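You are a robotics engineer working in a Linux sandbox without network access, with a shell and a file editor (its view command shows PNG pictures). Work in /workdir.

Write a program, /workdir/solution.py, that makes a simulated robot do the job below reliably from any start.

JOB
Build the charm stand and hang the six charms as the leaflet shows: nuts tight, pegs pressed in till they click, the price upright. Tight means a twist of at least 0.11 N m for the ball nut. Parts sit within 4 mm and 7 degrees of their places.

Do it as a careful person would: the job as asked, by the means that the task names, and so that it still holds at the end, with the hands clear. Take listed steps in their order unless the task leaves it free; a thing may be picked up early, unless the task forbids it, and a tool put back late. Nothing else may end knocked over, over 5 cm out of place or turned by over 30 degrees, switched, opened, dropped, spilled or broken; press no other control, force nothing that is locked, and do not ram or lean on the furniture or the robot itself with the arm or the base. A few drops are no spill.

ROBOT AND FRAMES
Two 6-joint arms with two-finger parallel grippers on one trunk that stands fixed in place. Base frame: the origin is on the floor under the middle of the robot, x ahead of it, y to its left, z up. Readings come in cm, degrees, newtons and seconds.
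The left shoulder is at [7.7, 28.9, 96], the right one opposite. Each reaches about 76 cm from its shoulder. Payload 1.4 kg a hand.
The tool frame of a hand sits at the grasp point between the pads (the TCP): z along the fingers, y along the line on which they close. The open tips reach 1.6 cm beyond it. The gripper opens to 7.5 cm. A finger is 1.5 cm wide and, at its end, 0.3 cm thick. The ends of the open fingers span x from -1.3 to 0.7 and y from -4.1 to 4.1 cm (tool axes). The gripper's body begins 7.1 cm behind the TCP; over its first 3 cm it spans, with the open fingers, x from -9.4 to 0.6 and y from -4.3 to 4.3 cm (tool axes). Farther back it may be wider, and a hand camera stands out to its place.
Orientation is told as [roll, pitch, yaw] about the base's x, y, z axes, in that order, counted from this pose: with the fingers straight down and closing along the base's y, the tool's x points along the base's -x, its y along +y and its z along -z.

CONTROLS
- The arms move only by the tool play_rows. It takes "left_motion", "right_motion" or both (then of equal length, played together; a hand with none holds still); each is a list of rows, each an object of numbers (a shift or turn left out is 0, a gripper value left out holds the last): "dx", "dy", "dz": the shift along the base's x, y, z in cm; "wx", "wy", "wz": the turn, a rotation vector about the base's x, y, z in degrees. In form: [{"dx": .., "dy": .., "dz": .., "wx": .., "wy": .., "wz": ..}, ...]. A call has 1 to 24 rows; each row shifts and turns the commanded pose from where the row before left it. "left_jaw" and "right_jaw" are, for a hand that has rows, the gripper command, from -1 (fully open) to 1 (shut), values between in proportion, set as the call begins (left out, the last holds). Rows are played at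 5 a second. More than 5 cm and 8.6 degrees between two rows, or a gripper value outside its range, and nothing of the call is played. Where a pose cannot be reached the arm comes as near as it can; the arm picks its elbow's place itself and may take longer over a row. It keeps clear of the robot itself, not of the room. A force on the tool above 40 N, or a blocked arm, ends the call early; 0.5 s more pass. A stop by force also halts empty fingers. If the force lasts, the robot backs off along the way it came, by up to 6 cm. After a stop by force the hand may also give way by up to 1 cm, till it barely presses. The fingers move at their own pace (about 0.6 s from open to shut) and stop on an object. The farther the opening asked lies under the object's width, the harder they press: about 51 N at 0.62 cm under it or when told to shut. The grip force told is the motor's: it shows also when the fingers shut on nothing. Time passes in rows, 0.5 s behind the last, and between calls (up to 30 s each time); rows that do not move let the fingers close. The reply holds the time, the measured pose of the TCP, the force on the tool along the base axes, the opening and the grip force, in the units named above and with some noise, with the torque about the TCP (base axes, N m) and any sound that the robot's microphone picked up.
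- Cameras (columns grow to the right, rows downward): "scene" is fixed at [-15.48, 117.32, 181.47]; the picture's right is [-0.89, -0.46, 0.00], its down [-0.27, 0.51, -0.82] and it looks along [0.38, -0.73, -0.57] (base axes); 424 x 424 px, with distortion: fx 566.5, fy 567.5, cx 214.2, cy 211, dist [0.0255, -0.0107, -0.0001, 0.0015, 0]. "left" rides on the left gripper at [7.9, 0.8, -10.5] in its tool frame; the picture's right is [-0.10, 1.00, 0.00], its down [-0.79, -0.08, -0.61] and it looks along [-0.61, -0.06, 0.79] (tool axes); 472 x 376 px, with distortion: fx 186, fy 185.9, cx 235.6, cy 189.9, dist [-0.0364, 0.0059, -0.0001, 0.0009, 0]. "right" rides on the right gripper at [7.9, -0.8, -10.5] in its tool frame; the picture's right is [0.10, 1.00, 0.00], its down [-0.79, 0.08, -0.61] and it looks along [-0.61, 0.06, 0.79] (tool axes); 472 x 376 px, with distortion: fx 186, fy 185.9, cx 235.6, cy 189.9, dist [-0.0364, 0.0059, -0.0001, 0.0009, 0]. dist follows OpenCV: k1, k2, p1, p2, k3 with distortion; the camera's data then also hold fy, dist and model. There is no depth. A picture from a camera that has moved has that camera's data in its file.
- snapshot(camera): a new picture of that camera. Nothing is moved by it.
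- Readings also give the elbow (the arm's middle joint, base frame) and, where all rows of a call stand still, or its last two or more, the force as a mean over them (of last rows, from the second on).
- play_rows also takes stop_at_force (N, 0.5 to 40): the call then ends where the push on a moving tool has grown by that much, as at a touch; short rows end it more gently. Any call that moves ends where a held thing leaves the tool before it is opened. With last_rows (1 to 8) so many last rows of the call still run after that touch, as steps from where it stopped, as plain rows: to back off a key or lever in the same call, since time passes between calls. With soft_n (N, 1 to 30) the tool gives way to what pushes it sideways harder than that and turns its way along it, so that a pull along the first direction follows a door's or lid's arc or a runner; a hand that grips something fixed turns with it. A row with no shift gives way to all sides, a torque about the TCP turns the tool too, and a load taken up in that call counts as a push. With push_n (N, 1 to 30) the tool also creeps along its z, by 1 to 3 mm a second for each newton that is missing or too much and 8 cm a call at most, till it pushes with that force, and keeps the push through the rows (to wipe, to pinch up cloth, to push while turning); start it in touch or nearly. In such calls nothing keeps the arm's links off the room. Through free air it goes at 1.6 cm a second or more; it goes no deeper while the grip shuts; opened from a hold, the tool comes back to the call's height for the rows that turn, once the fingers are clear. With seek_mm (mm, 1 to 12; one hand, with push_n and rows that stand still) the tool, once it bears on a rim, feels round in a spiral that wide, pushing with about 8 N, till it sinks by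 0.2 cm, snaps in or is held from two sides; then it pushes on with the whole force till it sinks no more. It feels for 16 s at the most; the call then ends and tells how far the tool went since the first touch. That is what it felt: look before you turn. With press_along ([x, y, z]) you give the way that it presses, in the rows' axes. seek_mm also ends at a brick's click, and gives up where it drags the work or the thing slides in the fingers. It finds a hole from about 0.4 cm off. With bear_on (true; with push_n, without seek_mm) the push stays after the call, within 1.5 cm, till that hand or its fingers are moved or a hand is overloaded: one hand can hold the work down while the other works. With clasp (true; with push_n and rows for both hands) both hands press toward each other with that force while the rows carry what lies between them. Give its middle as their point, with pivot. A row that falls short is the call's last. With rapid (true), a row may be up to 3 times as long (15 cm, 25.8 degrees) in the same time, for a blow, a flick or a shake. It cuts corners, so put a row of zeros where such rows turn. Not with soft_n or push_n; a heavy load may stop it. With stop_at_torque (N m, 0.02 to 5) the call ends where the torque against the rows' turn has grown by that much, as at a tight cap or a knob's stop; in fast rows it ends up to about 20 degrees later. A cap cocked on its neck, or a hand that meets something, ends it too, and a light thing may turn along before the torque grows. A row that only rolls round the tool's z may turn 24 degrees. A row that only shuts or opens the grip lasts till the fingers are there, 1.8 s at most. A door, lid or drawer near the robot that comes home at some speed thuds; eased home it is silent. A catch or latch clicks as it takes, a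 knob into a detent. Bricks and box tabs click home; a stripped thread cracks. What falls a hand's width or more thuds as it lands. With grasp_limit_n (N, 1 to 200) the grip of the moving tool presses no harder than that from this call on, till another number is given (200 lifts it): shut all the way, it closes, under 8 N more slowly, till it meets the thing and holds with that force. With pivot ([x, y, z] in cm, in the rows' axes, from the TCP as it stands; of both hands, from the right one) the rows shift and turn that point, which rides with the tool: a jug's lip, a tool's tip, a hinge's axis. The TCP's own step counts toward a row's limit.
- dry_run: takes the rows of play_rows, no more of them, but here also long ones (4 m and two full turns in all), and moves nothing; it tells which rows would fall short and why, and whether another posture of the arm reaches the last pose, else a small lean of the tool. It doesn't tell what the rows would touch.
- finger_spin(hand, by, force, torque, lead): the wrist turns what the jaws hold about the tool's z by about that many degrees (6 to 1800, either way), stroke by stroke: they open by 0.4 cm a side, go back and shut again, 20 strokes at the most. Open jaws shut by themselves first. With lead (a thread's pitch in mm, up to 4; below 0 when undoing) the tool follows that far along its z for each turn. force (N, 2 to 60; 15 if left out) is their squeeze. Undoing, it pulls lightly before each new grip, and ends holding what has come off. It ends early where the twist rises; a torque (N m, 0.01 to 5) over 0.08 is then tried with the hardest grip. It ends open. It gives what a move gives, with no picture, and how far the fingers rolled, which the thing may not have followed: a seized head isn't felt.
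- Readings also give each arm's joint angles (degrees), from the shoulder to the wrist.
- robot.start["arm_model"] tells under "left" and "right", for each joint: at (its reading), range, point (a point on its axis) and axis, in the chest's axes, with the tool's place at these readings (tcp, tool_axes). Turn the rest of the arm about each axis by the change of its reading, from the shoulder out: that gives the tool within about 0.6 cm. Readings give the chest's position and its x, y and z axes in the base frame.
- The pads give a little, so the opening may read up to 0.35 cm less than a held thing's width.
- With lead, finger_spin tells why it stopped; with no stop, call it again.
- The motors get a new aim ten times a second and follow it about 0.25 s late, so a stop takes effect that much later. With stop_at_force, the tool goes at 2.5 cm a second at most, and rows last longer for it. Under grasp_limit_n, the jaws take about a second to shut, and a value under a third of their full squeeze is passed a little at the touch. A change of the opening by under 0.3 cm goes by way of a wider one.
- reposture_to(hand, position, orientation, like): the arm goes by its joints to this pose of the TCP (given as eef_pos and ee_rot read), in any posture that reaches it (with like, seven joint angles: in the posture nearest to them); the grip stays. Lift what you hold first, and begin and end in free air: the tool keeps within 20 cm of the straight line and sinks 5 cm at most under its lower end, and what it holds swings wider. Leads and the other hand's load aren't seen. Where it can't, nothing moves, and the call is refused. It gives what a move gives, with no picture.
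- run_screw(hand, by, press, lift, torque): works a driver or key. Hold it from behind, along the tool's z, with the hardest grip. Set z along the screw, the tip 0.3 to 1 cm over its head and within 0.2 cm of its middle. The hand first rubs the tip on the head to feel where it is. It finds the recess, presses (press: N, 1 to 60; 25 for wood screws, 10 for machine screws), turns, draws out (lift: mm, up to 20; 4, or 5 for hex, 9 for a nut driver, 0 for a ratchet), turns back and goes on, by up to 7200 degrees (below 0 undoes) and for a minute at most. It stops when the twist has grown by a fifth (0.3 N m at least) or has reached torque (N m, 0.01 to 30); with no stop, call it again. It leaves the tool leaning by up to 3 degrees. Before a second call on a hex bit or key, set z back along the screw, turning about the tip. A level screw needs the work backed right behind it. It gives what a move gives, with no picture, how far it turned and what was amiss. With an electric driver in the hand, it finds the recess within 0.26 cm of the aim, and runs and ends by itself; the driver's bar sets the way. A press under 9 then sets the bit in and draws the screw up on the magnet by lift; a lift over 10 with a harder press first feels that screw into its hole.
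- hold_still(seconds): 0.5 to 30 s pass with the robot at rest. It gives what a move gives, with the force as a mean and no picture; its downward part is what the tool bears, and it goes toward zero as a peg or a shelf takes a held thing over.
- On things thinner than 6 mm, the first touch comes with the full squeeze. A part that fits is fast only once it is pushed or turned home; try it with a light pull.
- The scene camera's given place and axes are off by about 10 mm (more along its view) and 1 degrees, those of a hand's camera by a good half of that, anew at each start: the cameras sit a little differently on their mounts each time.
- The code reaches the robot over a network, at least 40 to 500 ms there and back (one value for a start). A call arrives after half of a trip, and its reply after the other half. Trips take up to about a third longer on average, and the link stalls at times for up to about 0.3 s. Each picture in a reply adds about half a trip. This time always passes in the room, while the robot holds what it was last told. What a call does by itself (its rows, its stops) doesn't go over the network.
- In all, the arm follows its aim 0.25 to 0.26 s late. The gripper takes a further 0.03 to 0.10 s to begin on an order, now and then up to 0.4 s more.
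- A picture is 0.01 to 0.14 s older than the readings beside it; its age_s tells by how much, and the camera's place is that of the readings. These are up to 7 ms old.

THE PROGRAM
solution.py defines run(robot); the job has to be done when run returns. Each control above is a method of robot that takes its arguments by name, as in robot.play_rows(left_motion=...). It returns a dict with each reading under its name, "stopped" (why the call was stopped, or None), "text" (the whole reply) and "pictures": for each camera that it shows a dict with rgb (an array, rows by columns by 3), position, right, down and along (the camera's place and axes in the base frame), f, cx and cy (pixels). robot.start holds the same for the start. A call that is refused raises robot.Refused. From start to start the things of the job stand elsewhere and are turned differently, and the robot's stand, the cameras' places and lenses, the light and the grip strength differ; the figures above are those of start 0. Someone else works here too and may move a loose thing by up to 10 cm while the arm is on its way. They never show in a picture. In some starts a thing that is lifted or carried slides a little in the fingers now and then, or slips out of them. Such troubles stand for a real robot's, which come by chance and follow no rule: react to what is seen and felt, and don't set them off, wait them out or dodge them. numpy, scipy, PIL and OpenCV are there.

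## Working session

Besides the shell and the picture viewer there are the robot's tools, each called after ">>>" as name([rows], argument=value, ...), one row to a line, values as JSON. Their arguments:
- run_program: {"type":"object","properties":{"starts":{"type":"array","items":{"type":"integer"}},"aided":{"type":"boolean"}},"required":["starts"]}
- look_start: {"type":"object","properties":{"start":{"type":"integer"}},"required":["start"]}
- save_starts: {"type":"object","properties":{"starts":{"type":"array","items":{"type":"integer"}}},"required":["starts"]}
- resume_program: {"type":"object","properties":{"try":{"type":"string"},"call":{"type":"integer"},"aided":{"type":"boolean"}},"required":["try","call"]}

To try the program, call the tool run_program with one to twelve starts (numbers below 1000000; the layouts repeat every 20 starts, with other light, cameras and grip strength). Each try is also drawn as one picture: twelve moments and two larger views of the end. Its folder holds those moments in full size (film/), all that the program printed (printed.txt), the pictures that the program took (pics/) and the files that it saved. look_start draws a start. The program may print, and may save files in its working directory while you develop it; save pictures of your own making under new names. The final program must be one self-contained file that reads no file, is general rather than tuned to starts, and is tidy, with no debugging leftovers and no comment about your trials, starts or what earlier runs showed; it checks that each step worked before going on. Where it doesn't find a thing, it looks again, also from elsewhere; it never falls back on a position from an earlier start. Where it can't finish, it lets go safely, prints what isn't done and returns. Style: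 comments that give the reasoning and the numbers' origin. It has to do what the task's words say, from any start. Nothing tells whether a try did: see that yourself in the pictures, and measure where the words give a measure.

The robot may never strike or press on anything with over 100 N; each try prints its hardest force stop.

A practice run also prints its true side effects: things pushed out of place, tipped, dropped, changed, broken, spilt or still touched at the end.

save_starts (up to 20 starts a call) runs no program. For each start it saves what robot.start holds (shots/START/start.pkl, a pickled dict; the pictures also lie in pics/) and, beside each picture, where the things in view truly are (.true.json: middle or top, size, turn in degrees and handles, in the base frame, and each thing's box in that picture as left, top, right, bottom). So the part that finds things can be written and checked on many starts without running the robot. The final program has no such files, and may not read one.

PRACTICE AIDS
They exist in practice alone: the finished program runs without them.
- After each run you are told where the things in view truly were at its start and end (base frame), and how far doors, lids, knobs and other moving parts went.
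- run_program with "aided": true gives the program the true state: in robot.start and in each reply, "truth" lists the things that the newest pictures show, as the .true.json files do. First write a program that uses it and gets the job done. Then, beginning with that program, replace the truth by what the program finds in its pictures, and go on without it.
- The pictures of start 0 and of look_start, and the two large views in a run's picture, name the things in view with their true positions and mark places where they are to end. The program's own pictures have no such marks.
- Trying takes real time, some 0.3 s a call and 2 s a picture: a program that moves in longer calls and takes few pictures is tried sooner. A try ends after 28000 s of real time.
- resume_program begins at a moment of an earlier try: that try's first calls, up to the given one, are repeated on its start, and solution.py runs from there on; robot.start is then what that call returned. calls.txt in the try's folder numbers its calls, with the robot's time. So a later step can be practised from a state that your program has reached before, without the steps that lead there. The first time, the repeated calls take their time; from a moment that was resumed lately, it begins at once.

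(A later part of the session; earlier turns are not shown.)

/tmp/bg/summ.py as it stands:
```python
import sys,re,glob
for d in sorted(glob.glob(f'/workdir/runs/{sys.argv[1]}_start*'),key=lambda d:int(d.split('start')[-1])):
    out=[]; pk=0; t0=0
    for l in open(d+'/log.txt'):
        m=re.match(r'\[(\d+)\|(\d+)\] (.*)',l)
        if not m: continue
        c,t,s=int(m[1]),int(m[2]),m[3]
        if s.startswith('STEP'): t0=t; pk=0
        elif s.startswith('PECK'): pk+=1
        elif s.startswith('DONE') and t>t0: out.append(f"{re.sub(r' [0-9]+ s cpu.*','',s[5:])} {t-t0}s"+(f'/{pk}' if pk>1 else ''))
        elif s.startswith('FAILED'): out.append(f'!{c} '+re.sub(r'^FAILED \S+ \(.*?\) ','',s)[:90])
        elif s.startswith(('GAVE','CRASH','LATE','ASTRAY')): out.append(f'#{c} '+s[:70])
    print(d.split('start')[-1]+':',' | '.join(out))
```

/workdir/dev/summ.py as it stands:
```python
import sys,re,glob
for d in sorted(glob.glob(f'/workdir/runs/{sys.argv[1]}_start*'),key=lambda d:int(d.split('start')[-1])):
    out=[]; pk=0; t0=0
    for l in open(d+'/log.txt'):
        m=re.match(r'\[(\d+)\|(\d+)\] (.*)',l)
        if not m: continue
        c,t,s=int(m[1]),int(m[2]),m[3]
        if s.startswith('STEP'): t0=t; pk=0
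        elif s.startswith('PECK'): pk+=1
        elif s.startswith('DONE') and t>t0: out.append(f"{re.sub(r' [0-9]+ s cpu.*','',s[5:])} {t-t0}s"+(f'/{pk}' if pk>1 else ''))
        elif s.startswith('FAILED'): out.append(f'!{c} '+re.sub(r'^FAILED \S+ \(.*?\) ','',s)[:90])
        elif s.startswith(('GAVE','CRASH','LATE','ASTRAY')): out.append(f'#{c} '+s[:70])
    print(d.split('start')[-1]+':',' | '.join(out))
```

```bash
cd /workdir; python3 dev/summ.py 045 | cut -c1-420; grep -h SQUARE runs/045_start*/log.txt | awk '{print $1,$3,$4,$5,$6,$7, $(NF-6),$(NF-1)}' | tr -d ',' | awk '{printf "%s %s %s sd%s %s/%s true %s | ", $1,$2,$3,$4,$5,$6,$7-$8; if(NR%3==0) print ""}'
```

```text
122: left post 51s | right post 112s/2 | rail 118s/2 | left nut on 56s | left nut tight 470s | right nut on 145s/6 | right nut tight 392s | draw 35s | draw 30s | price 56s | peg 1 157s/2 | !728 out of reach press_peg>enter>poke>travel | peg 2 154s | peg 3 90s | peg 4 81s | peg 5 85s | peg 6 90s | star 58s | flower 59s | cloud 54s | butterfly 52s | tree 48s | house 57s | draw 11s | draw 7s | draw 7s | draw 80s | draw 
125: plinth 49s | left post 46s | draw 23s | right post 49s | rail 124s/5 | left nut on 46s | left nut tight 462s | right nut on 57s | right nut tight 403s | price 41s | peg 1 149s/3 | peg 2 145s/3 | peg 3 280s/6 | peg 4 102s/2 | peg 5 67s | peg 6 67s | star 48s | flower 49s | cloud 43s | butterfly 39s | tree 40s | house 38s | draw 10s | draw 12s | draw 4s | draw 77s | draw 10s | draw 8s | header 71s/2 | stand uprigh
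126: left post 41s | right post 63s | !101 no free way bridge>fetch>hand_over>reach_in>travel>route | !168 it sticks bridge>sink | rail 283s/14 | left nut on 59s | left nut tight 413s | right nut on 42s | right nut tight 459s | price 46s | peg 1 110s/2 | peg 2 65s | peg 3 66s | peg 4 67s | peg 5 112s/2 | peg 6 60s | star 48s | flower 44s | cloud 39s | butterfly 36s | tree 43s | house 35s | draw 33s | draw 5s | draw 4
128: left post 37s | draw 23s | right post 39s | rail 85s/2 | left nut on 42s | left nut tight 435s | right nut on 61s/2 | right nut tight 389s | price 42s | peg 1 70s | peg 2 120s/2 | peg 3 70s | peg 4 110s/2 | peg 5 104s/2 | peg 6 57s | star 49s | flower 43s | cloud 38s | butterfly 37s | tree 36s | house 42s | draw 33s | draw 7s | draw 4s | draw 8s | draw 5s | draw 3s | header 62s | stand upright 24s | #1203 ASTRAY
130: left post 38s | draw 23s | right post 49s | rail 90s/2 | !153 no free way start_nut>fetch>pick>reach_in>travel>park>route | left nut on 116s/3 | left nut tight 390s | right nut on 86s | !589 it doesn't get tight tighten | right nut tight 466s | draw 19s | price 46s | peg 1 66s | peg 2 63s | peg 3 70s | peg 4 59s | peg 5 291s/6 | peg 6 79s | star 50s | !1194 it hasn't stayed hang>let_go | !1285 no way to hold it 
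131: left post 53s | draw 30s | right post 92s | rail 117s/2 | left nut on 52s | left nut tight 481s | right nut on 54s | right nut tight 455s | draw 32s | draw 25s | price 54s | peg 1 91s | peg 2 80s | !728 out of reach press_peg>enter>poke>travel | peg 3 141s | peg 4 145s/2 | peg 5 93s | peg 6 98s | star 58s | flower 60s | cloud 58s | butterfly 48s | tree 55s | house 58s | draw 7s | draw 7s | draw 6s | draw 7s | dr
137: left post 50s | right post 90s | rail 125s/2 | left nut on 55s | left nut tight 459s | right nut on 60s | right nut tight 454s | price 88s/2 | peg 1 81s | peg 2 87s | peg 3 144s/2 | peg 4 131s/2 | peg 5 75s | peg 6 76s | !938 it has slipped out hang>fetch>pick | #941 GAVE UP star Failed('stopped in row 1 (right hand): the held thing lef | flower 57s | cloud 60s | butterfly 52s | tree 55s | house 52s | #1117 GAVE
139: left post 56s | draw 35s | right post 88s | !208 it sticks bridge>sink | rail 284s/8 | left nut on 60s | left nut tight 539s | right nut on 117s/4 | right nut tight 499s | price 59s | draw 33s | peg 1 87s | peg 2 96s | peg 3 82s | peg 4 137s/2 | peg 5 84s | peg 6 86s | star 62s | flower 59s | cloud 57s | butterfly 59s | tree 55s | house 47s | draw 11s | draw 5s | draw 4s | draw 5s | draw 12s | draw 7s | header 5
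[1141|2481] star -3.18 sd1.26 37/0.81 true -3 | [1143|2488] flower 1.86 sd1.85 31/0.81 true 2 | [1145|2495] cloud 0.66 sd1.59 28/0.93 true 1 | 
[1147|2500] butterfly 7.92 sd1.57 19/0.63 true -1 | [1165|2543] butterfly -5.11 sd1.71 39/0.72 true -6 | [1178|2575] butterfly -1.22 sd1.7 23/0.87 true -1 | 
[1183|2591] tree 4.41 sd1.22 20/0.75 true 3 | [1188|2607] house 4.06 sd1.23 35/0.86 true 3 | [1407|2396] star -0.05 sd1.48 30/0.8 true 1 | 
[1411|2408] flower -0.21 sd0.93 50/0.66 true -1 | [1413|2412] cloud -2.26 sd1.28 27/0.96 true -2 | [1418|2427] butterfly 5.13 sd0.89 32/0.53 true 0 | 
[1435|2463] butterfly -5.63 sd1.57 57/0.6 true -7 | [1448|2489] butterfly -2.42 sd1.46 30/0.87 true -1 | [1452|2499] tree 1.68 sd1.21 34/0.74 true 2 | 
[1455|2507] house 2.09 sd1.69 39/0.9 true 2 | [1241|2156] star 12.43 sd1.09 40/0.88 true 14 | [1254|2179] star -1.1 sd1.63 29/0.83 true -1 | 
[1256|2184] flower -2.35 sd1.5 21/0.67 true 1 | [1258|2188] cloud 1.75 sd1.15 45/0.91 true 2 | [1262|2198] butterfly -10.92 sd1.59 21/0.14 true -11 | 
[1276|2228] butterfly 0.06 sd1.6 37/0.78 true 0 | [1281|2242] tree -0.4 sd1.61 48/0.77 true -1 | [1286|2255] house 2.91 sd1.3 37/0.84 true 4 | 
[1124|1952] star 6.06 sd1.42 38/0.84 true 5 | [1138|1977] star 2.07 sd1.09 32/0.81 true -1 | [1140|1984] flower 1.13 sd1.94 36/0.72 true 0 | 
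[1142|1988] cloud 1.73 sd1.49 28/0.89 true 2 | [1145|1996] butterfly -0.12 sd1.38 49/0.86 true 0 | [1147|2001] tree 3.06 sd1.83 35/0.86 true 3 | 
[1149|2004] house -1.7 sd1.99 38/0.89 true 0 | [1440|2463] star 1.2 sd1.53 32/0.91 true 1 | [1449|2490] cloud 3.75 sd1.24 40/0.85 true 4 | 
[1451|2494] butterfly -0.65 sd1.99 45/0.78 true 0 | [1453|2498] tree 1.59 sd1.55 41/0.78 true 1 | [1455|2502] house 2.65 sd1.13 39/0.74 true 3 | 
[1167|2455] star 1.75 sd1.58 31/0.74 true 1 | [1169|2462] flower -0.05 sd1.42 31/0.81 true 0 | [1171|2468] cloud 2.61 sd1.87 14/1.0 true 3 | 
[1173|2475] butterfly -0.36 sd1.13 32/0.75 true 0 | [1176|2484] tree 3.53 sd1.94 33/0.88 true 5 | [1178|2489] house 3.63 sd1.46 29/0.97 true 4 | 
[1119|2316] flower -0.51 sd1.91 26/0.65 true -1 | [1121|2321] cloud -0.41 sd1.92 37/0.78 true 0 | [1123|2326] butterfly 2.25 sd1.35 59/0.86 true 4 | 
[1125|2332] tree 1.13 sd1.33 36/0.81 true 1 | [1127|2337] house 0.72 sd1.33 42/0.95 true 1 | [1241|2711] star 0.08 sd1.77 27/0.74 true 0 | 
[1243|2716] flower 0.18 sd1.48 34/0.59 true 0 | [1245|2720] cloud 1.81 sd1.48 23/0.96 true 1 | [1247|2725] butterfly -2.6 sd1.65 29/0.59 true -2 | 
[1251|2737] tree 3.82 sd1.18 28/0.68 true 2 | [1253|2744] house 3.26 sd1.69 23/0.91 true 4 | 
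```

```bash
cd /workdir; awk '/STEP flower/{f=1} f{print} /SHOWS flower charm/{exit}' runs/045_start130/log.txt | grep -vE "watch|surprise" | cut -c1-200 | head -40; echo; awk '/STEP star/{f=1} f{print} /GAVE UP/{exit}' runs/045_start137/log.txt | cut -c1-220 | tail -12; sed -n '/def let_go/,/^    def slot_in/p' src/75_fitting.py | head -50; sed -n '/def play/,/^    def aim_at/p' src/50_arms.py
```

```text
[1159|2016] STEP flower
[1159|2016]   askew 0.0
[1159|2016] PLAN flower right 0.85 [-0.51  0.    0.32] [ 0.77  0.   -0.64] NoneType []
[1162|2025] LOOK 327 right peg0:0.25/20 peg1:0.36/22 peg4:0.11/19 peg5:0.38/21 house:0.40/10
[1162|2025]   CHECK flower 25 0.96
[1164|2027] LOOK 328 right kitrack:0.58/12 peg0:0.35/23 peg1:0.52/25 peg4:0.00/21 peg5:0.43/23 butterfly:0.44/18 house:0.30/10
[1164|2027]   CHECK flower 27 0.96
[1166|2030]   at grip [ 0.03 -0.03 -0.05] [ 0.2   0.08 -0.13]
[1167|2031]   clasp flower right 2.71 of 2.8
[1169|2033] LOOK 329 right pegrack:0.48/79 peg0:0.35/23 peg1:0.35/26 peg3:0.48/29 peg4:0.16/19 peg5:0.50/24 flower:0.75/59 cloud:0.38/8 butterfly:0.00/10 house:0.00/12
[1169|2033]   PICKED flower 59 0.75 3.35
[1169|2033] PLAN flower right 0 [-0.59  0.    0.33] [ 0.76 -0.   -0.65] NoneType [np.float64(0.30313247120617526)]
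[1171|2038] LOOK 330 right peg0:0.50/16 peg1:0.43/28 peg2:0.31/16 peg3:0.43/21 peg4:0.00/13 nut0:0.55/11 flower:0.83/60
[1173|2042] LOOK 331 left peg0:0.17/12 peg2:0.35/26 peg4:0.28/18 peg5:0.00/11 flower:0.87/39 house:0.29/7
[1177|2046] LOOK 332 left peg0:0.38/8 peg1:0.33/6 peg2:0.42/26 peg4:0.27/11 flower:0.84/37 house:0.14/7
[1178|2046] LOOK 333 right peg0:0.53/17 peg1:0.39/33 peg3:0.24/17 peg4:0.00/13 peg5:0.57/28 flower:0.73/60
[1178|2046]   ring [-0.56  0.1  -0.2 ]
[1182|2050] LOOK 334 left peg0:0.33/6 peg2:0.46/26 peg4:0.00/8 peg5:0.33/9 flower:0.74/34 house:0.14/7
[1183|2050] LOOK 335 right peg0:0.45/20 peg1:0.46/41 peg2:0.57/21 peg4:0.24/17 peg5:0.58/33 flower:0.72/60 cloud:0.57/7
[1183|2050]   ring [ 1.21 -0.55 -0.08]
[1186|2053] LOOK 336 left peg0:0.17/12 peg1:0.58/12 peg2:0.46/26 peg4:0.25/12 peg5:0.21/14 flower:0.83/35 house:0.29/7
[1187|2053] LOOK 337 right peg1:0.58/26 peg2:0.57/28 peg4:0.44/18 peg5:0.59/41 flower:0.75/60
[1187|2053]   ring [ 0.02  0.01 -0.04]
[1193|2060] LOOK 338 left peg0:0.12/16 peg1:0.42/12 peg2:0.54/26 peg4:0.30/20 peg5:0.20/15 flower:0.00/34 house:0.00/7
[1194|2060] LOOK 339 right peg1:0.49/35 peg2:0.57/23 peg3:0.15/13 peg4:0.00/18 peg5:0.55/29 flower:0.00/41 cloud:0.57/7
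[1194|2060] PLACED flower 75 0.0 [-0.01  0.   -0.  ] [ 0.01 -0.   -0.  ] [(57.5, -6.0, 79.0, -115.0, 0)] [(55.0, -12.4, 74.9, -115.0, 0)]
[1194|2060] FAILED hang ('flower',) it hasn't stayed hang>let_go
[1199|2064]    strayed? plinth 0.6 0.45 (0.39109969226464214, 0.6646146468228458)
[1199|2064] LOOK 340 left peg0:0.06/16 peg1:0.42/12 peg2:0.41/27 peg4:0.29/17 peg5:0.20/15 house:0.00/7
[1200|2064] LOOK 341 right peg2:0.55/22 peg3:0.25/12 peg4:0.00/18 peg5:0.59/29 nut0:0.58/26 cloud:0.57/7
[1203|2075] LOOK 342 left price:0.50/12 peg3:0.57/7
[1204|2075]    strayed? charm rack 0.69 0.65 (0.12778733983997634, 0.014291066657528124)
[1204|2075] LOOK 343 right cloud:0.50/6 house:0.50/8
[1206|2081] LOOK 344 right peg1:0.55/33 peg2:0.50/24 peg4:0.05/21 nut0:0.56/25 flower:0.00/53
[1206|2081]   SHOWS flower rail 53 0.0
[1208|2087] LOOK 345 right flower:0.00/22
[1208|2087]   SHOWS flower charm rack 22 0.0

[929|1993] PLAN star right 0.35 [0.51 0.   0.32] [-0.77  0.   -0.64] NoneType []
[932|2007] LOOK 234 right peg0:0.53/19 peg1:0.50/24 peg3:0.33/9 peg5:0.39/18 nut0:0.50/10 star:0.32/25 tree:0.57/35 house:0.53/15
[932|2007]   CHECK star 25 0.32
[934|2009] LOOK 235 right peg0:0.55/22 peg1:0.55/22 peg5:0.42/19 charmrack:0.55/108 house:0.57/14
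[934|2009]   CHECK star 28 0.89
[935|2012]   at grip [-0.07 -0.07 -0.01] [ 0.33  0.08 -0.12]
[936|2013]   clasp star right 2.71 of 2.8
[938|2015] LOOK 236 right peg1:0.44/16 peg5:0.35/20 star:0.00/52
[938|2015]   PICKED star 52 0.0 3.53
[938|2015] FAILED hang ('star',) it has slipped out hang>fetch>pick
[939|2017]   !! play_rows stopped in row 1 (right hand): the held thing left the tool; the commanded pose is now the measured one
[941|2019] GAVE UP star Failed('stopped in row 1 (right hand): the held thing left the tool; the commanded pose is now the measured one')
    def let_go(self, name, seat, hold, slack=GAP, short=0.0):
        """Leaves the part that far short of its seat, draws the hand away and sees whether the part has stayed."""
        self.homes[name] = seat.local
        self.put(name, self[seat.base], shifted(seat.local, short * seat.out), SEATED)
        self.leave(hold.hand, hold.approach, slack)
        self.doubt(self[name], np.r_[np.abs(seat.out) * 0.3, 0, 0, 0])
        self.glance()
        log("PLACED", name, self[name].seen, self[name].agreement, (inv(seat.local) @ self[name].local)[:3, 3], rotvec(inv(seat.local) @ self[name].local), truth(name.split()[0])[:2], truth("plinth"))  #D
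        self.rest()
        if self[name].seen > 15 and self[name].agreement < 0.2 and kind_of(name) != "peg":
            del self.homes[name]
            self.forget(name)
            raise Failed("it hasn't stayed")

    def sink(self, name, seat, hold, aside):
        """Lowers a part that has entered, with a light push at the end. Its weight does the last millimetres."""
        self.move(hold.hand, self.tool_for(name, seat, -seat.depth, aside), pace=0.5, free=False)
        for _ in range(2):
            self.push({hold.hand: (-3 * self.outward(seat), apply(self[name].pose, seat.tips).mean(0))})
            heights = self.review(name, seat, 0.15)[:, 2]
            log("  sunk", heights + seat.depth)  #D
            if heights.max() < 0.45 - seat.depth:
                return self.let_go(name, seat, hold)
            self.wiggle(hold.hand)
        raise Failed("it sticks")

    def tilted(self, seat, side, angle):
        """The seats of a part's two tips when it is tilted by an angle, so that the one on that side leads."""
        order = (0, 1) if side == "left" else (1, 0)
        tilt = turned(seat.local, (order[0] - order[1]) * angle * X, seat.local[:3, 3])
        return [seat._replace(local=tilt, tips=[seat.tips[k]], mouths=[seat.mouths[k]]) for k in order]

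    def install(self, name, seat):
        hold = self.fetch(name, seat)
        self.hover(name, seat)
        self.sink(name, seat, hold, self.enter(name, seat, self.peck))

    def bridge(self, name, seat):
        """Both studs are seldom met at once, so the rail is tilted and goes on one after the other."""
        hold = self.fetch(name, seat)
        ends = self.tilted(seat, OTHER[hold.hand], 2.8)  # by 1.4 cm over its length
        self.hover(name, ends[0])
        self.enter(name, ends[0], self.peck)
        # The first post now leans wherever the rail goes.
        post = ends[0].mouths[0][0]
        home = self.homes.pop(post)
        try:
            self.doubt(self[post], 1.5 * WOBBLE.sum(0))
            self.watch(OTHER[hold.hand], self[name], self[seat.base], ends[1].tips)
            aside = self.enter(name, ends[1], self.peck)
    def play(self, commands, still=2, openings=None, insist=False, **options):
        """Plays a list of commanded postures for each hand, one to a row, and then rows that stand still.

        Returns whether stop_at_torque ended it."""
        rows = {hand: [] for hand in commands}
        for hand, path in commands.items():
            for q in path:
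                A, B = chain(hand, self.command[hand])[0], chain(hand, q)[0]
                step = np.concatenate([B[:3, 3] - A[:3, 3], rotvec(B[:3, :3] @ A[:3, :3].T)])
                parts = int(max(norm(step[:3]) / 4.9, norm(step[3:]) / 8.5)) + 1  # the most that a row may take
                rows[hand] += [dict(zip(("dx", "dy", "dz", "wx", "wy", "wz"), (step / parts).tolist()))] * parts
                self.command[hand] = q
        count = max(map(len, rows.values())) + still
        for hand in rows:
            rows[hand] += [{"dx": 0.0}] * (count - len(rows[hand]))
        for hand, opening in (openings or {}).items():
            self.opening[hand] = opening
            options[hand + "_jaw"] = float(np.clip(1 - 2 * opening / OPEN, -1, 1))
        for first in range(0, count, 24):
            reply = self.robot.play_rows(**{hand + "_motion": rows[hand][first:first + 24] for hand in rows}, **options)
            self.take(reply)
            stopped = reply["stopped"] or ""
            short = max(map(float, re.findall(r"short by ([0-9.]+) cm", reply["text"])), default=None)
            if stopped or short is not None:
                for hand in HANDS if stopped else rows:  # a stop resets the commands of both
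                    self.resync(hand)
                if "torque grew" in stopped:
                    return True
                # Friction at full stretch, or a push that was asked for, also counts as a block.
                harmless = not stopped or "blocked" in stopped or insist and "its limit" in stopped
                if not (harmless and (insist or count < 5) or not stopped and short < 1 and first + 24 >= count):
                    raise Failed(stopped or "the arm falls short")
        return False

    def jaws(self, hand, opening, **options):
        self.play({hand: []}, 2, {hand: min(opening, OPEN)}, **options)

    def ease(self, *hands):
        """Takes the windup out of the joints, so that nothing jumps when the fingers let go."""
        self.play({hand: [self.q[hand] + self.lag[hand].mean(0)] for hand in hands}, 0)

    def push(self, forces, postures=None, rows=4, still=2):
        """Presses with each hand's (force, point), from the postures or else from where the arms stand."""
        commands = {}
        for hand, (force, at) in forces.items():
            q = (postures or self.q)[hand]
            extra = windup(self.joints[hand].links(q), force, at)
            extra += np.clip(extra, -1, 1) * trailing(hand, q) + self.lag[hand].mean(0)
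            commands[hand] = [self.command[hand] + (q + extra - self.command[hand]) * (i + 1) / rows for i in range(rows)]
        self.play(commands, still, insist=True)

    def aim_at(self, hand, T):
```

```bash
cd /workdir; wc -l src/*.py; cat src/90_job.py
```

```text
   160 src/10_geometry.py
   142 src/20_shapes.py
   147 src/30_parts.py
   551 src/40_vision.py
   104 src/45_finding.py
   240 src/50_arms.py
   181 src/55_routes.py
   214 src/60_grips.py
   219 src/65_looking.py
   225 src/70_handling.py
   307 src/75_fitting.py
   165 src/77_seeking.py
   103 src/80_nuts.py
   148 src/85_pegs.py
   361 src/90_job.py
  3267 total
# ---------------------------------------------------------------- the job

TRIES = 5
MAY_SHIFT = 4.1  # a rack counts as out of place from 5 cm or 30 degrees
ASKEW = (0, 6, -6, 12, -12, 22, -22)  # how far from square a ring may go on


def stand_stretch(T):
    """With the plinth at T: by how much it is too far off for the hands.

    Each has to reach the farthest peg, and the right wrist has to be squarely 12 cm before the leftmost ring."""
    needs = [(hand, (POST_X + PEG_END - 1.5, -SIDE[hand] * peg_y(0), 0), 69.5) for hand in HANDS]
    needs.append(("right", (POST_X - 0.9 - HANG - 12.2, peg_y(0), 0), 56.5))
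    return max(norm((apply(T, point) - arm_base(hand))[:2]) - most for hand, point, most in needs)


def rack_stretch(T):
    """The same for the kit rack: a wrist has to be 14 cm to one side of the header."""
    wrists = apply(T, [(RACKS["kit rack"]["header"][0], y, 0) for y in (14, -14)])
    return min(norm((wrist - arm_base(hand))[:2]) for wrist in wrists for hand in HANDS) - 52


def pinch(way, tilt, lean):
    """In the plinth's frame, the tool with one fingertip 0.9 cm deep in the slot and the other 0.5 cm outside the front."""
    turn = rot(lean * Y) @ rot(tilt * X) @ rot(way * Z) @ DOWN
    return pose((SLOT_X - 0.2, 0, PLINTH_TOP - 0.9), turn) @ pose((-0.15, -np.sign(turn[0, 1]) * (SLOT_WALL / 2 + 0.4), -1.7))


class Job(Pegs):
    """The leaflet's steps."""

    def hang(self, name, seat):
        """Threads the ring over the peg's head, which leaves 4 mm all round, and lowers it on the shaft."""
        # If no grip does for both ends, the ring may also go on a little askew.
        hand = self.holder(name)
        starts = [] if hand else self.starts(name)
        options = []
        for turn in ASKEW:
            askew = seat._replace(local=seat.local @ pose(R=rot(turn * Z)))
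            ends = self.end_holds(name, askew, slack=1.2, **dict(grips=[self.grip_on(name)], hands=[hand]) if hand else {})
            options.append((bool(ends if hand else cheapest(starts, ends)), any(end.hand == "right" for end in ends), askew))
            if options[-1][0]:
                break
        seat = max(options, key=lambda option: option[:2])[2]
        log("  askew", heading(seat.local))  #D
        hold = self.fetch(name, seat, slack=1.2)
        hand = hold.hand
        self.hover(name, seat)
        for height in (0.7, -1.3):
            self.settle(hand, self.tool_for(name, seat, height), 0.15)
            self.review(name, seat)
            log("  ring", self.offsets(name, seat).ravel())  #D
        self.settle(hand, self.tool_for(name, seat, -seat.depth), 0.2)
        self.review(name, seat)
        offset = (inv(self.goal(seat)) @ self[name].pose)[:3, 3]
        log("  ring", offset)  #D
        if (np.abs(offset + [0, 0, 0.25]) > [0.8, 0.7, 0.95]).any():
            raise Failed("the ring isn't round the peg")
        seat = seat._replace(local=shifted(seat.local, seat.settles * Z))
        self.settle(hand, shifted(self.goal(seat), 0.1 * Z) @ inv(self[name].local), 0.15, 2)
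        self.let_go(name, seat, hold, slack=1.2)

    def crown(self, name, seat):
        """The lower finger is under the header, so that is let go with its dowels half in."""
        hold = self.fetch(name, seat, lift=1.0, slack=0.4)
        hand = hold.hand
        self.hover(name, seat)
        aside = self.enter(name, seat, self.peck)
        self.move(hand, self.tool_for(name, seat, -0.95, aside), pace=0.4, free=False)
        self.let_go(name, seat, hold, slack=0.9, short=0.2)

    def square(self, name):
        """A ring turns freely on its peg. If a charm hangs askew, the fingers turn it back, from half the angle to half the other way."""
        charm, rail = self[name], self["rail"]
        ends = [(0, y, -3.4) for y in (1.5, -1.5)]
        for _ in range(3):
            self.doubt(charm, [0.3, 0.03, 0.03, 2, 2, 10])
            for hand in HANDS:
                if self.uncertainty(charm, rail)[5] > 2 and self.watch(hand, charm, rail, ends):
                    self.look(hand)
            turn = wrap(heading(charm.local), 180)
            log("SQUARE", name, turn, self.uncertainty(charm, rail)[5], charm.seen, charm.agreement, charm.local[:3, 3] - self.homes[name][:3, 3], truth(name), truth("plinth"))  #D
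            if abs(turn) < 5:
                return
            here, there = (rail.pose @ pose(T[:3, 3], rot(share * turn * Z)) for T, share in ((charm.local, 0.5), (self.homes[name], -0.5)))
            pair = cheapest(*(self.holds(name, T, 0 * Z, slack=1.2) for T in (here, there)))
            if not pair:
                break
            start, end = pair
            self.grab(name, start._replace(turn=pose(R=inv(charm.pose)[:3, :3] @ here[:3, :3]) @ start.turn), 20, 1.2)
            self.settle(end.hand, shifted(there, 0.1 * Z) @ end.turn @ end.grip.pose, 0.15, 2)
            self.put(name, rail, self.homes[name], SEATED)
            self.leave(end.hand, end.approach, 1.2)
        self.flaws.append(f"the {name} may hang askew")

    def true_up(self, name):
        """Once pulled forward, the loose posts stay leaning that way, so the shut fingertips nudge the header back."""
        plinth, others = self["plinth"], self.obstacles(HANDS)
        face = (POST_X - 0.5, 0, PLINTH_TOP + POST + RAIL_HEIGHT + 2.5)
        ways = [(hand, tool(face, yaw, lean) @ pose((0.4, 0, -1.7))) for hand in HANDS for yaw in range(-30, 31, 15) for lean in (60, 70, 80)]
        ways = [(leeway(self.aim_at(hand, plinth.pose @ G)), hand, G) for hand, G in ways
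                if others.room(self.arm(hand, self.aim_at(hand, plinth.pose @ shifted(G, -1.5 * X)), 0)) > 0.7]
        if not ways:
            raise NoWay("no room before the header")
        _, hand, G = max(ways, key=lambda way: way[0])
        for _ in range(3):
            self.travel(hand, plinth.pose @ shifted(G, -3 * X), 0.01)
            self.look(hand)
            self.exits[hand] = -3 * plinth.pose[:3, 0]
            self.move(hand, plinth.pose @ shifted(G, -X))
            for beyond in (0.5, -1.5):
                self.move(hand, plinth.pose @ shifted(G, beyond * X), pace=0.3, free=False)
            self.jostle(plinth, 0.2)
            self.sway(self.frame(), 0.9)
            self.watch(OTHER[hand], self[name], plinth, [2.5 * Z])
            self.glance()
            lean = apply(inv(plinth.pose) @ self[name].pose, 2.5 * Z)[0] - POST_X
            log("LEAN", lean, truth("header"), truth("rail"), truth("plinth"))  #D
            if abs(lean) < 0.25:
                return
        self.flaws.append("the stand may lean")

    def turn_round(self, name):
        """A plinth that faces away has no room to be slid round, so it is lifted by the wall beside its slot.

        The fingers have to lean to reach the slot. They draw the plinth nearer by it, and so come upright."""
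        plinth = self[name]
        if plinth.pose[:3, 0] @ plinth.pose[:3, 3] > 0:
            return
        others = self.obstacles(HANDS, [plinth])
        nearer = (plinth.pose @ pose(by * X) for by in (4, 3, 2, 1))
        near = next((T for T in nearer if self.clearance(apply(T, plinth.shape.skin), [plinth]).min() > 1.3), plinth.pose)
        goal = near @ HALF_TURN

        def leans(hand, T, way, tilt):
            for lean in range(0, 19, 2):
                postures = [self.aim_at(hand, shifted(T @ pinch(way, tilt, lean), up)) for up in (0 * Z, LIFT)]
                if all(leeway(q) > 12 and others.room(self.arm(hand, q, SLOT_WALL + 0.8)) > 0.1 for q in postures):
                    return lean
            return np.inf

        ways = [([leans(hand, T, way, tilt) for T in (plinth.pose, near, goal)], hand, way, tilt)
                for hand in HANDS for way in (90, -90) for tilt in range(-15, 16, 5)]
        (first, second, last), hand, way, tilt = min(ways, key=lambda w: np.dot(w[0], [1, 2, 9]) + 0.5 * abs(w[3]))
        log("  TURN", first, second, last, hand, way, tilt, near[:2, 3])  #D
        if not np.isfinite(first + second + last):
            raise NoWay("the plinth's slot is out of reach")
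        G = pinch(way, tilt, first)
        self.park(OTHER[hand])
        self.reach_in(name, hand, Grip(shifted(G, 1.6 * Z), SLOT_WALL, 0), 2 * Z, 0.8)
        for aside in (0, -0.2, 0.2, -0.4, 0.4):
            self.settle(hand, plinth.pose @ shifted(G, 1.3 * Z + aside * X), 0.1)
            self.move(hand, plinth.pose @ shifted(G, aside * X - 0.15 * Z), pace=0.4, free=False)
            self.look(hand)
            log("  pinch", aside, (inv(plinth.pose) @ self.tools[hand].pose)[:3, 3] - G[:3, 3])  #D
            if apply(inv(plinth.pose), self.tools[hand].pose[:3, 3])[2] < G[2, 3] + 0.45:
                break
        else:
            raise Failed("the finger doesn't go into the slot")
        # The plinth's friction holds the hand back by 1 cm. Only a grip to the slot's bottom bears its overhang.
        G = pinch(way, tilt, second)
        self.jaws(hand, SLOT_WALL + 0.3)
        self.move(hand, near @ shifted(G, X - 0.8 * Z), pace=0.5, free=False)
        self.push({hand: (-4 * Z, self.tools[hand].pose[:3, 3])})
        self.wiggle(hand, 0.3)
        self.jaws(hand, 0, grasp_limit_n=200)
        self.ease(hand)
        T = self.tools[hand].pose @ inv(shifted(G, -0.3 * X))
        self.put(name, None, flat(*T[:2, 3], heading(near)), [0.2, 0.4, 0, 0, 0, 3])
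        self.look(hand)
        log("  wall", self.width[hand], (inv(plinth.pose) @ self.tools[hand].pose)[:3, 3] - G[:3, 3], truth("plinth"))  #D
        T = inv(plinth.pose) @ self.tools[hand].pose
        if abs(self.width[hand] - SLOT_WALL) > 0.4 or T[2, 3] > G[2, 3] + 0.3 + 0.1 * self.whim:
            raise Failed("the fingers have no hold on it")
        self.origins[name], self.held[hand] = (None, plinth.pose), self.width[hand]
        G = turned(T, -second * Y, (SLOT_X - 0.9, 0, PLINTH_TOP - 0.5))  # squared by the pads
        self.put(name, self.tools[hand], inv(G), [0.15, 0.1, 0.3, 3, 5, 1])
        self.withdraw(hand, LIFT, 0.6)
        self.look(hand)
        self.travel(hand, shifted(goal, LIFT) @ inv(plinth.local))
        for height in (1.2, -0.1):
            self.look(hand)
            self.move(hand, shifted(goal, height * Z) @ inv(plinth.local), pace=0.5, free=False)
        self.put(name, None, flat(*plinth.pose[:2, 3], heading(plinth.pose)), 0.3 * ON_TABLE)
        self.leave(hand, LIFT, 0.5)
        self.glance(hand)
        log("TURNED", plinth.pose[:2, 3], heading(plinth.pose), plinth.agreement, truth("plinth"))  #D

    def better_places(self, base, stretch, far, turn):
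        """Poses, the best first, to which a thing can slide and be easier to reach: so far off and so much turned at most."""
        here, middle = base.pose, apply(base.pose, base.shape.solids[0][1])
        groups = [[(part.shape, part.pose) for part in self.family(thing)] for thing in self.things.values()
                  if thing.parent is None and thing is not base]
        # It keeps 1.2 cm from each other thing, or what less there is already.
        others = [(other, other.room([(base.shape, here)], 1.3) - 0.1) for other in map(Obstacles, groups + [self.fixed[4:]])]
        steps = np.linspace(-far, far, 2 * math.ceil(far) + 1)
        moves = [(dx, dy, angle) for dx, dy in itertools.product(steps, steps) if math.hypot(dx, dy) <= far
                 for angle in range(-turn, turn + 1, 3)]
        places = [shifted(turned(here, angle * Z, middle), dx * X + dy * Y) for dx, dy, angle in moves]
        costs = np.maximum([stretch(T) for T in places], -3) + 0.2 * np.linalg.norm(moves * np.array([1, 1, 0.3]), axis=1)
        for i in np.argsort(costs)[:(costs < stretch(here) - 0.5).sum()]:
            way = (between(here, places[i], share) for share in (1, 0.7, 0.4, 0.2))
            if all(other.room([(base.shape, T)], 2) > least for T in way for other, least in others):
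                yield places[i]

    def draw_near(self, name, handles, stretch, far, turn):
        """Slides a thing that is too far off to where the hands reach it, by one of the parts that stand in it."""
        base = self[name]
        if stretch(base.pose) < 0:
            return
        others = Obstacles(self.fixed[4:] + [(t.shape, t.pose) for t in self.things.values() if not t.under(base)])
        goals = itertools.islice(self.better_places(base, stretch, far, turn), 5)
        holds = [(handle, hold) for handle in handles if self[handle].parent is base
                 for hold in self.holds(handle, self[handle].pose, 0 * Z) if hold.grip.pose[2, 3] < 7]
        for goal, (handle, hold) in itertools.product(goals if holds else (), holds):
            local = self.homes.get(handle, self[handle].local)
            q = self.aim_at(hold.hand, goal @ local @ hold.turn @ hold.grip.pose)
            if leeway(q) > 8 and others.room(self.arm(hold.hand, q, hold.grip.width + GAP)) > 0.3:
                break
        else:
            return
        log_from = base.pose  #D
        hand = hold.hand
        self.park(OTHER[hand])
        self.grab(handle, hold, 200)
        grip = inv(self[handle].pose) @ self.tools[hand].pose
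        # The handle's play lets the thing trail by some degrees, which the second pull makes up for.
        for _ in range(2):
            self.move(hand, goal @ local @ grip, pace=0.8, free=False)
            T = self.tools[hand].pose @ inv(grip) @ inv(local)
            self.put(name, None, flat(*T[:2, 3], heading(T)), 0.3 * ON_TABLE)
            A = carry(local)[:, 5:] * 4
            self.cov[base.rows, base.rows] += A @ A.T
            self.glance()
            grip = inv(base.pose @ local) @ self.tools[hand].pose
        self.leave(hand, hold.approach)
        self.jostle(base, 0.3)
        self.glance()
        log("DRAWN", name, log_from[:2, 3], heading(log_from), goal[:2, 3], heading(goal), base.pose[:2, 3], heading(base.pose), truth(name))  #D

    def rake(self, name):
        """Draws the peg rack back with the open fingers, which fit between the pegs, if it keeps the stand too far off."""
        rack, plinth = self[name], self["plinth"]
        goal = self.origins.setdefault(name, (None, rack.pose))[1] @ pose(-MAY_SHIFT * X)
        if stand_stretch(plinth.pose) < 0.5 or gap(rack.pose, goal)[0] < 1.5:
            return
        here, within_reach = rack.local, []
        for rack.local in (goal, here):
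            within_reach.append(sum(bool(self.starts(peg)) for peg in RACKS[name]))
        if within_reach[0] < within_reach[1]:
            return
        # The fingers' straight edges come down 0.6 cm behind the rack's upper edge, with their tips 0.3 cm over the table.
        ways = [(hand, lean, tool((1.83 + 1.05 * math.tan(math.radians(lean)), 0, 0.3), 0, lean) @ pose((-0.7, 0, -1.7)))
                for hand in HANDS for lean in range(0, 36, 5)]
        hand, _, G = max(ways, key=lambda way: leeway(self.aim_at(way[0], np.array([rack.pose, goal]) @ way[2])).min() - 0.3 * way[1])
        self.reach_in(name, hand, Grip(G, OPEN, 0), LIFT)
        self.move(hand, goal @ pose(-0.6 * X) @ G, pace=0.5, free=False)
        self.put(name, None, goal, 0.4 * ON_TABLE)
        self.withdraw(hand, self.exits.pop(hand) + goal[:3, 0])
        self.look(hand)
        log("RAKED", goal[:2, 3], rack.pose[:2, 3], truth("peg"), truth("rack"))  #D

    def recover(self):
        """Gets both hands clear after a step has gone wrong, and looks round."""
        for hand in HANDS:
            self.ease(hand)
            for thing in self.load(hand):
                if self.width[hand] < self.held[hand] - 0.4:
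                    self.forget(thing.name)
            if not self.load(hand) and self.width[hand] > 0.3:
                self.jaws(hand, max(self.opening[hand], self.width[hand] + GAP * (self.opening[hand] == 0)), grasp_limit_n=200)
        self.busy.clear()
        for hand in list(self.exits):
            with contextlib.suppress(Failed):
                self.withdraw(hand, self.exits.pop(hand))
        self.rest()
        for thing in self.things.values():
            if thing.parent is None:
                self.jostle(thing, 0.3)
        for hand in HANDS:
            self.look(hand, wary=True)
        for hand in HANDS * 2:
            with contextlib.suppress(Failed):
                self.park(hand)
        for hand in HANDS:
            self.look(hand, wary=True)

    def attempt(self, step, *args):
        """Does a step, if need be several times and in other ways. A part that is in place isn't fitted again."""
        seat = args[-1] if isinstance(args[-1], Seat) else None
        for tries in range(TRIES):
            self.whim = 0.7 * tries
            try:
                for name in list(self.lost):
                    self.find(name, seat)
                return None if seat and args[0] in self.homes else step(*args)
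            except Failed as why:
                log("FAILED", step.__name__, args[:1], why, ">".join(f.name for f in traceback.extract_tb(why.__traceback__)[1:]))  #D
                self.recover()
                if tries == TRIES - 1:
                    raise

    def steps(self):
        """Each step's name, method and arguments, in the leaflet's order."""
        stand_nearer = None, self.draw_near, "plinth", POSTS, stand_stretch, 12, 12
        yield "plinth", self.turn_round, "plinth"
        yield "left post", self.install, "post 0", post_seat(1)
        yield stand_nearer
        yield "right post", self.install, "post 1", post_seat(-1)
        yield "rail", self.bridge, "rail", rail_seat(*POSTS)
        nuts = sorted(("nut 0", "nut 1"), key=lambda name: -self[name].pose[1, 3])
        for name, side in zip(nuts, HANDS):
            yield side + " nut on", self.start_nut, name, nut_seat(SIDE[side])
            yield side + " nut tight", self.tighten, name
        yield None, self.draw_near, "kit rack", ["price"], rack_stretch, 3.5, 21
        yield stand_nearer
        yield None, self.rake, "peg rack"
        yield stand_nearer
        yield "price", self.slot_in, "price", price_seat()
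        for i in range(6):
            yield stand_nearer
            yield f"peg {i + 1}", self.press_peg, i + 1
        for i, name in enumerate(CHARMS):
            yield name, self.hang, name, charm_seat(i)
        for name in CHARMS:
            yield None, self.square, name
        yield "header", self.crown, "header", header_seat()
        yield "stand upright", self.true_up, "header"

    def finish(self):
        """Leaves both hands empty and clear, and returns the parts that are then seen not to be in place."""
        for hand in HANDS:
            with contextlib.suppress(Failed):
                if self.load(hand):
                    self.lay_down(hand)
        for hand in HANDS * 2:
            with contextlib.suppress(Failed):
                self.park(hand)
        self.glance()
        return [name for name in self.homes if self[name].seen > 15 and self[name].agreement < 0.15]


def run(robot):
    job = Job(robot)
    try:
        job.survey()
    except Failed as why:
        print(f"Nothing is done: {why}.")
        return
    steps = list(job.steps())
    try:
        while steps:
            job.attempt(*steps[0][1:])
            del steps[0]
    except Failed as why:
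        print(f"Not done ({why}):", ", ".join(what for what, *_ in steps if what))
    astray = job.finish()
    for flaw in job.flaws + [f"the {name} isn't seen in its place" for name in astray]:
        print("Not done:", flaw)
    if not (steps or job.flaws or astray):
        print("The stand is built and the charms are hung.")
```

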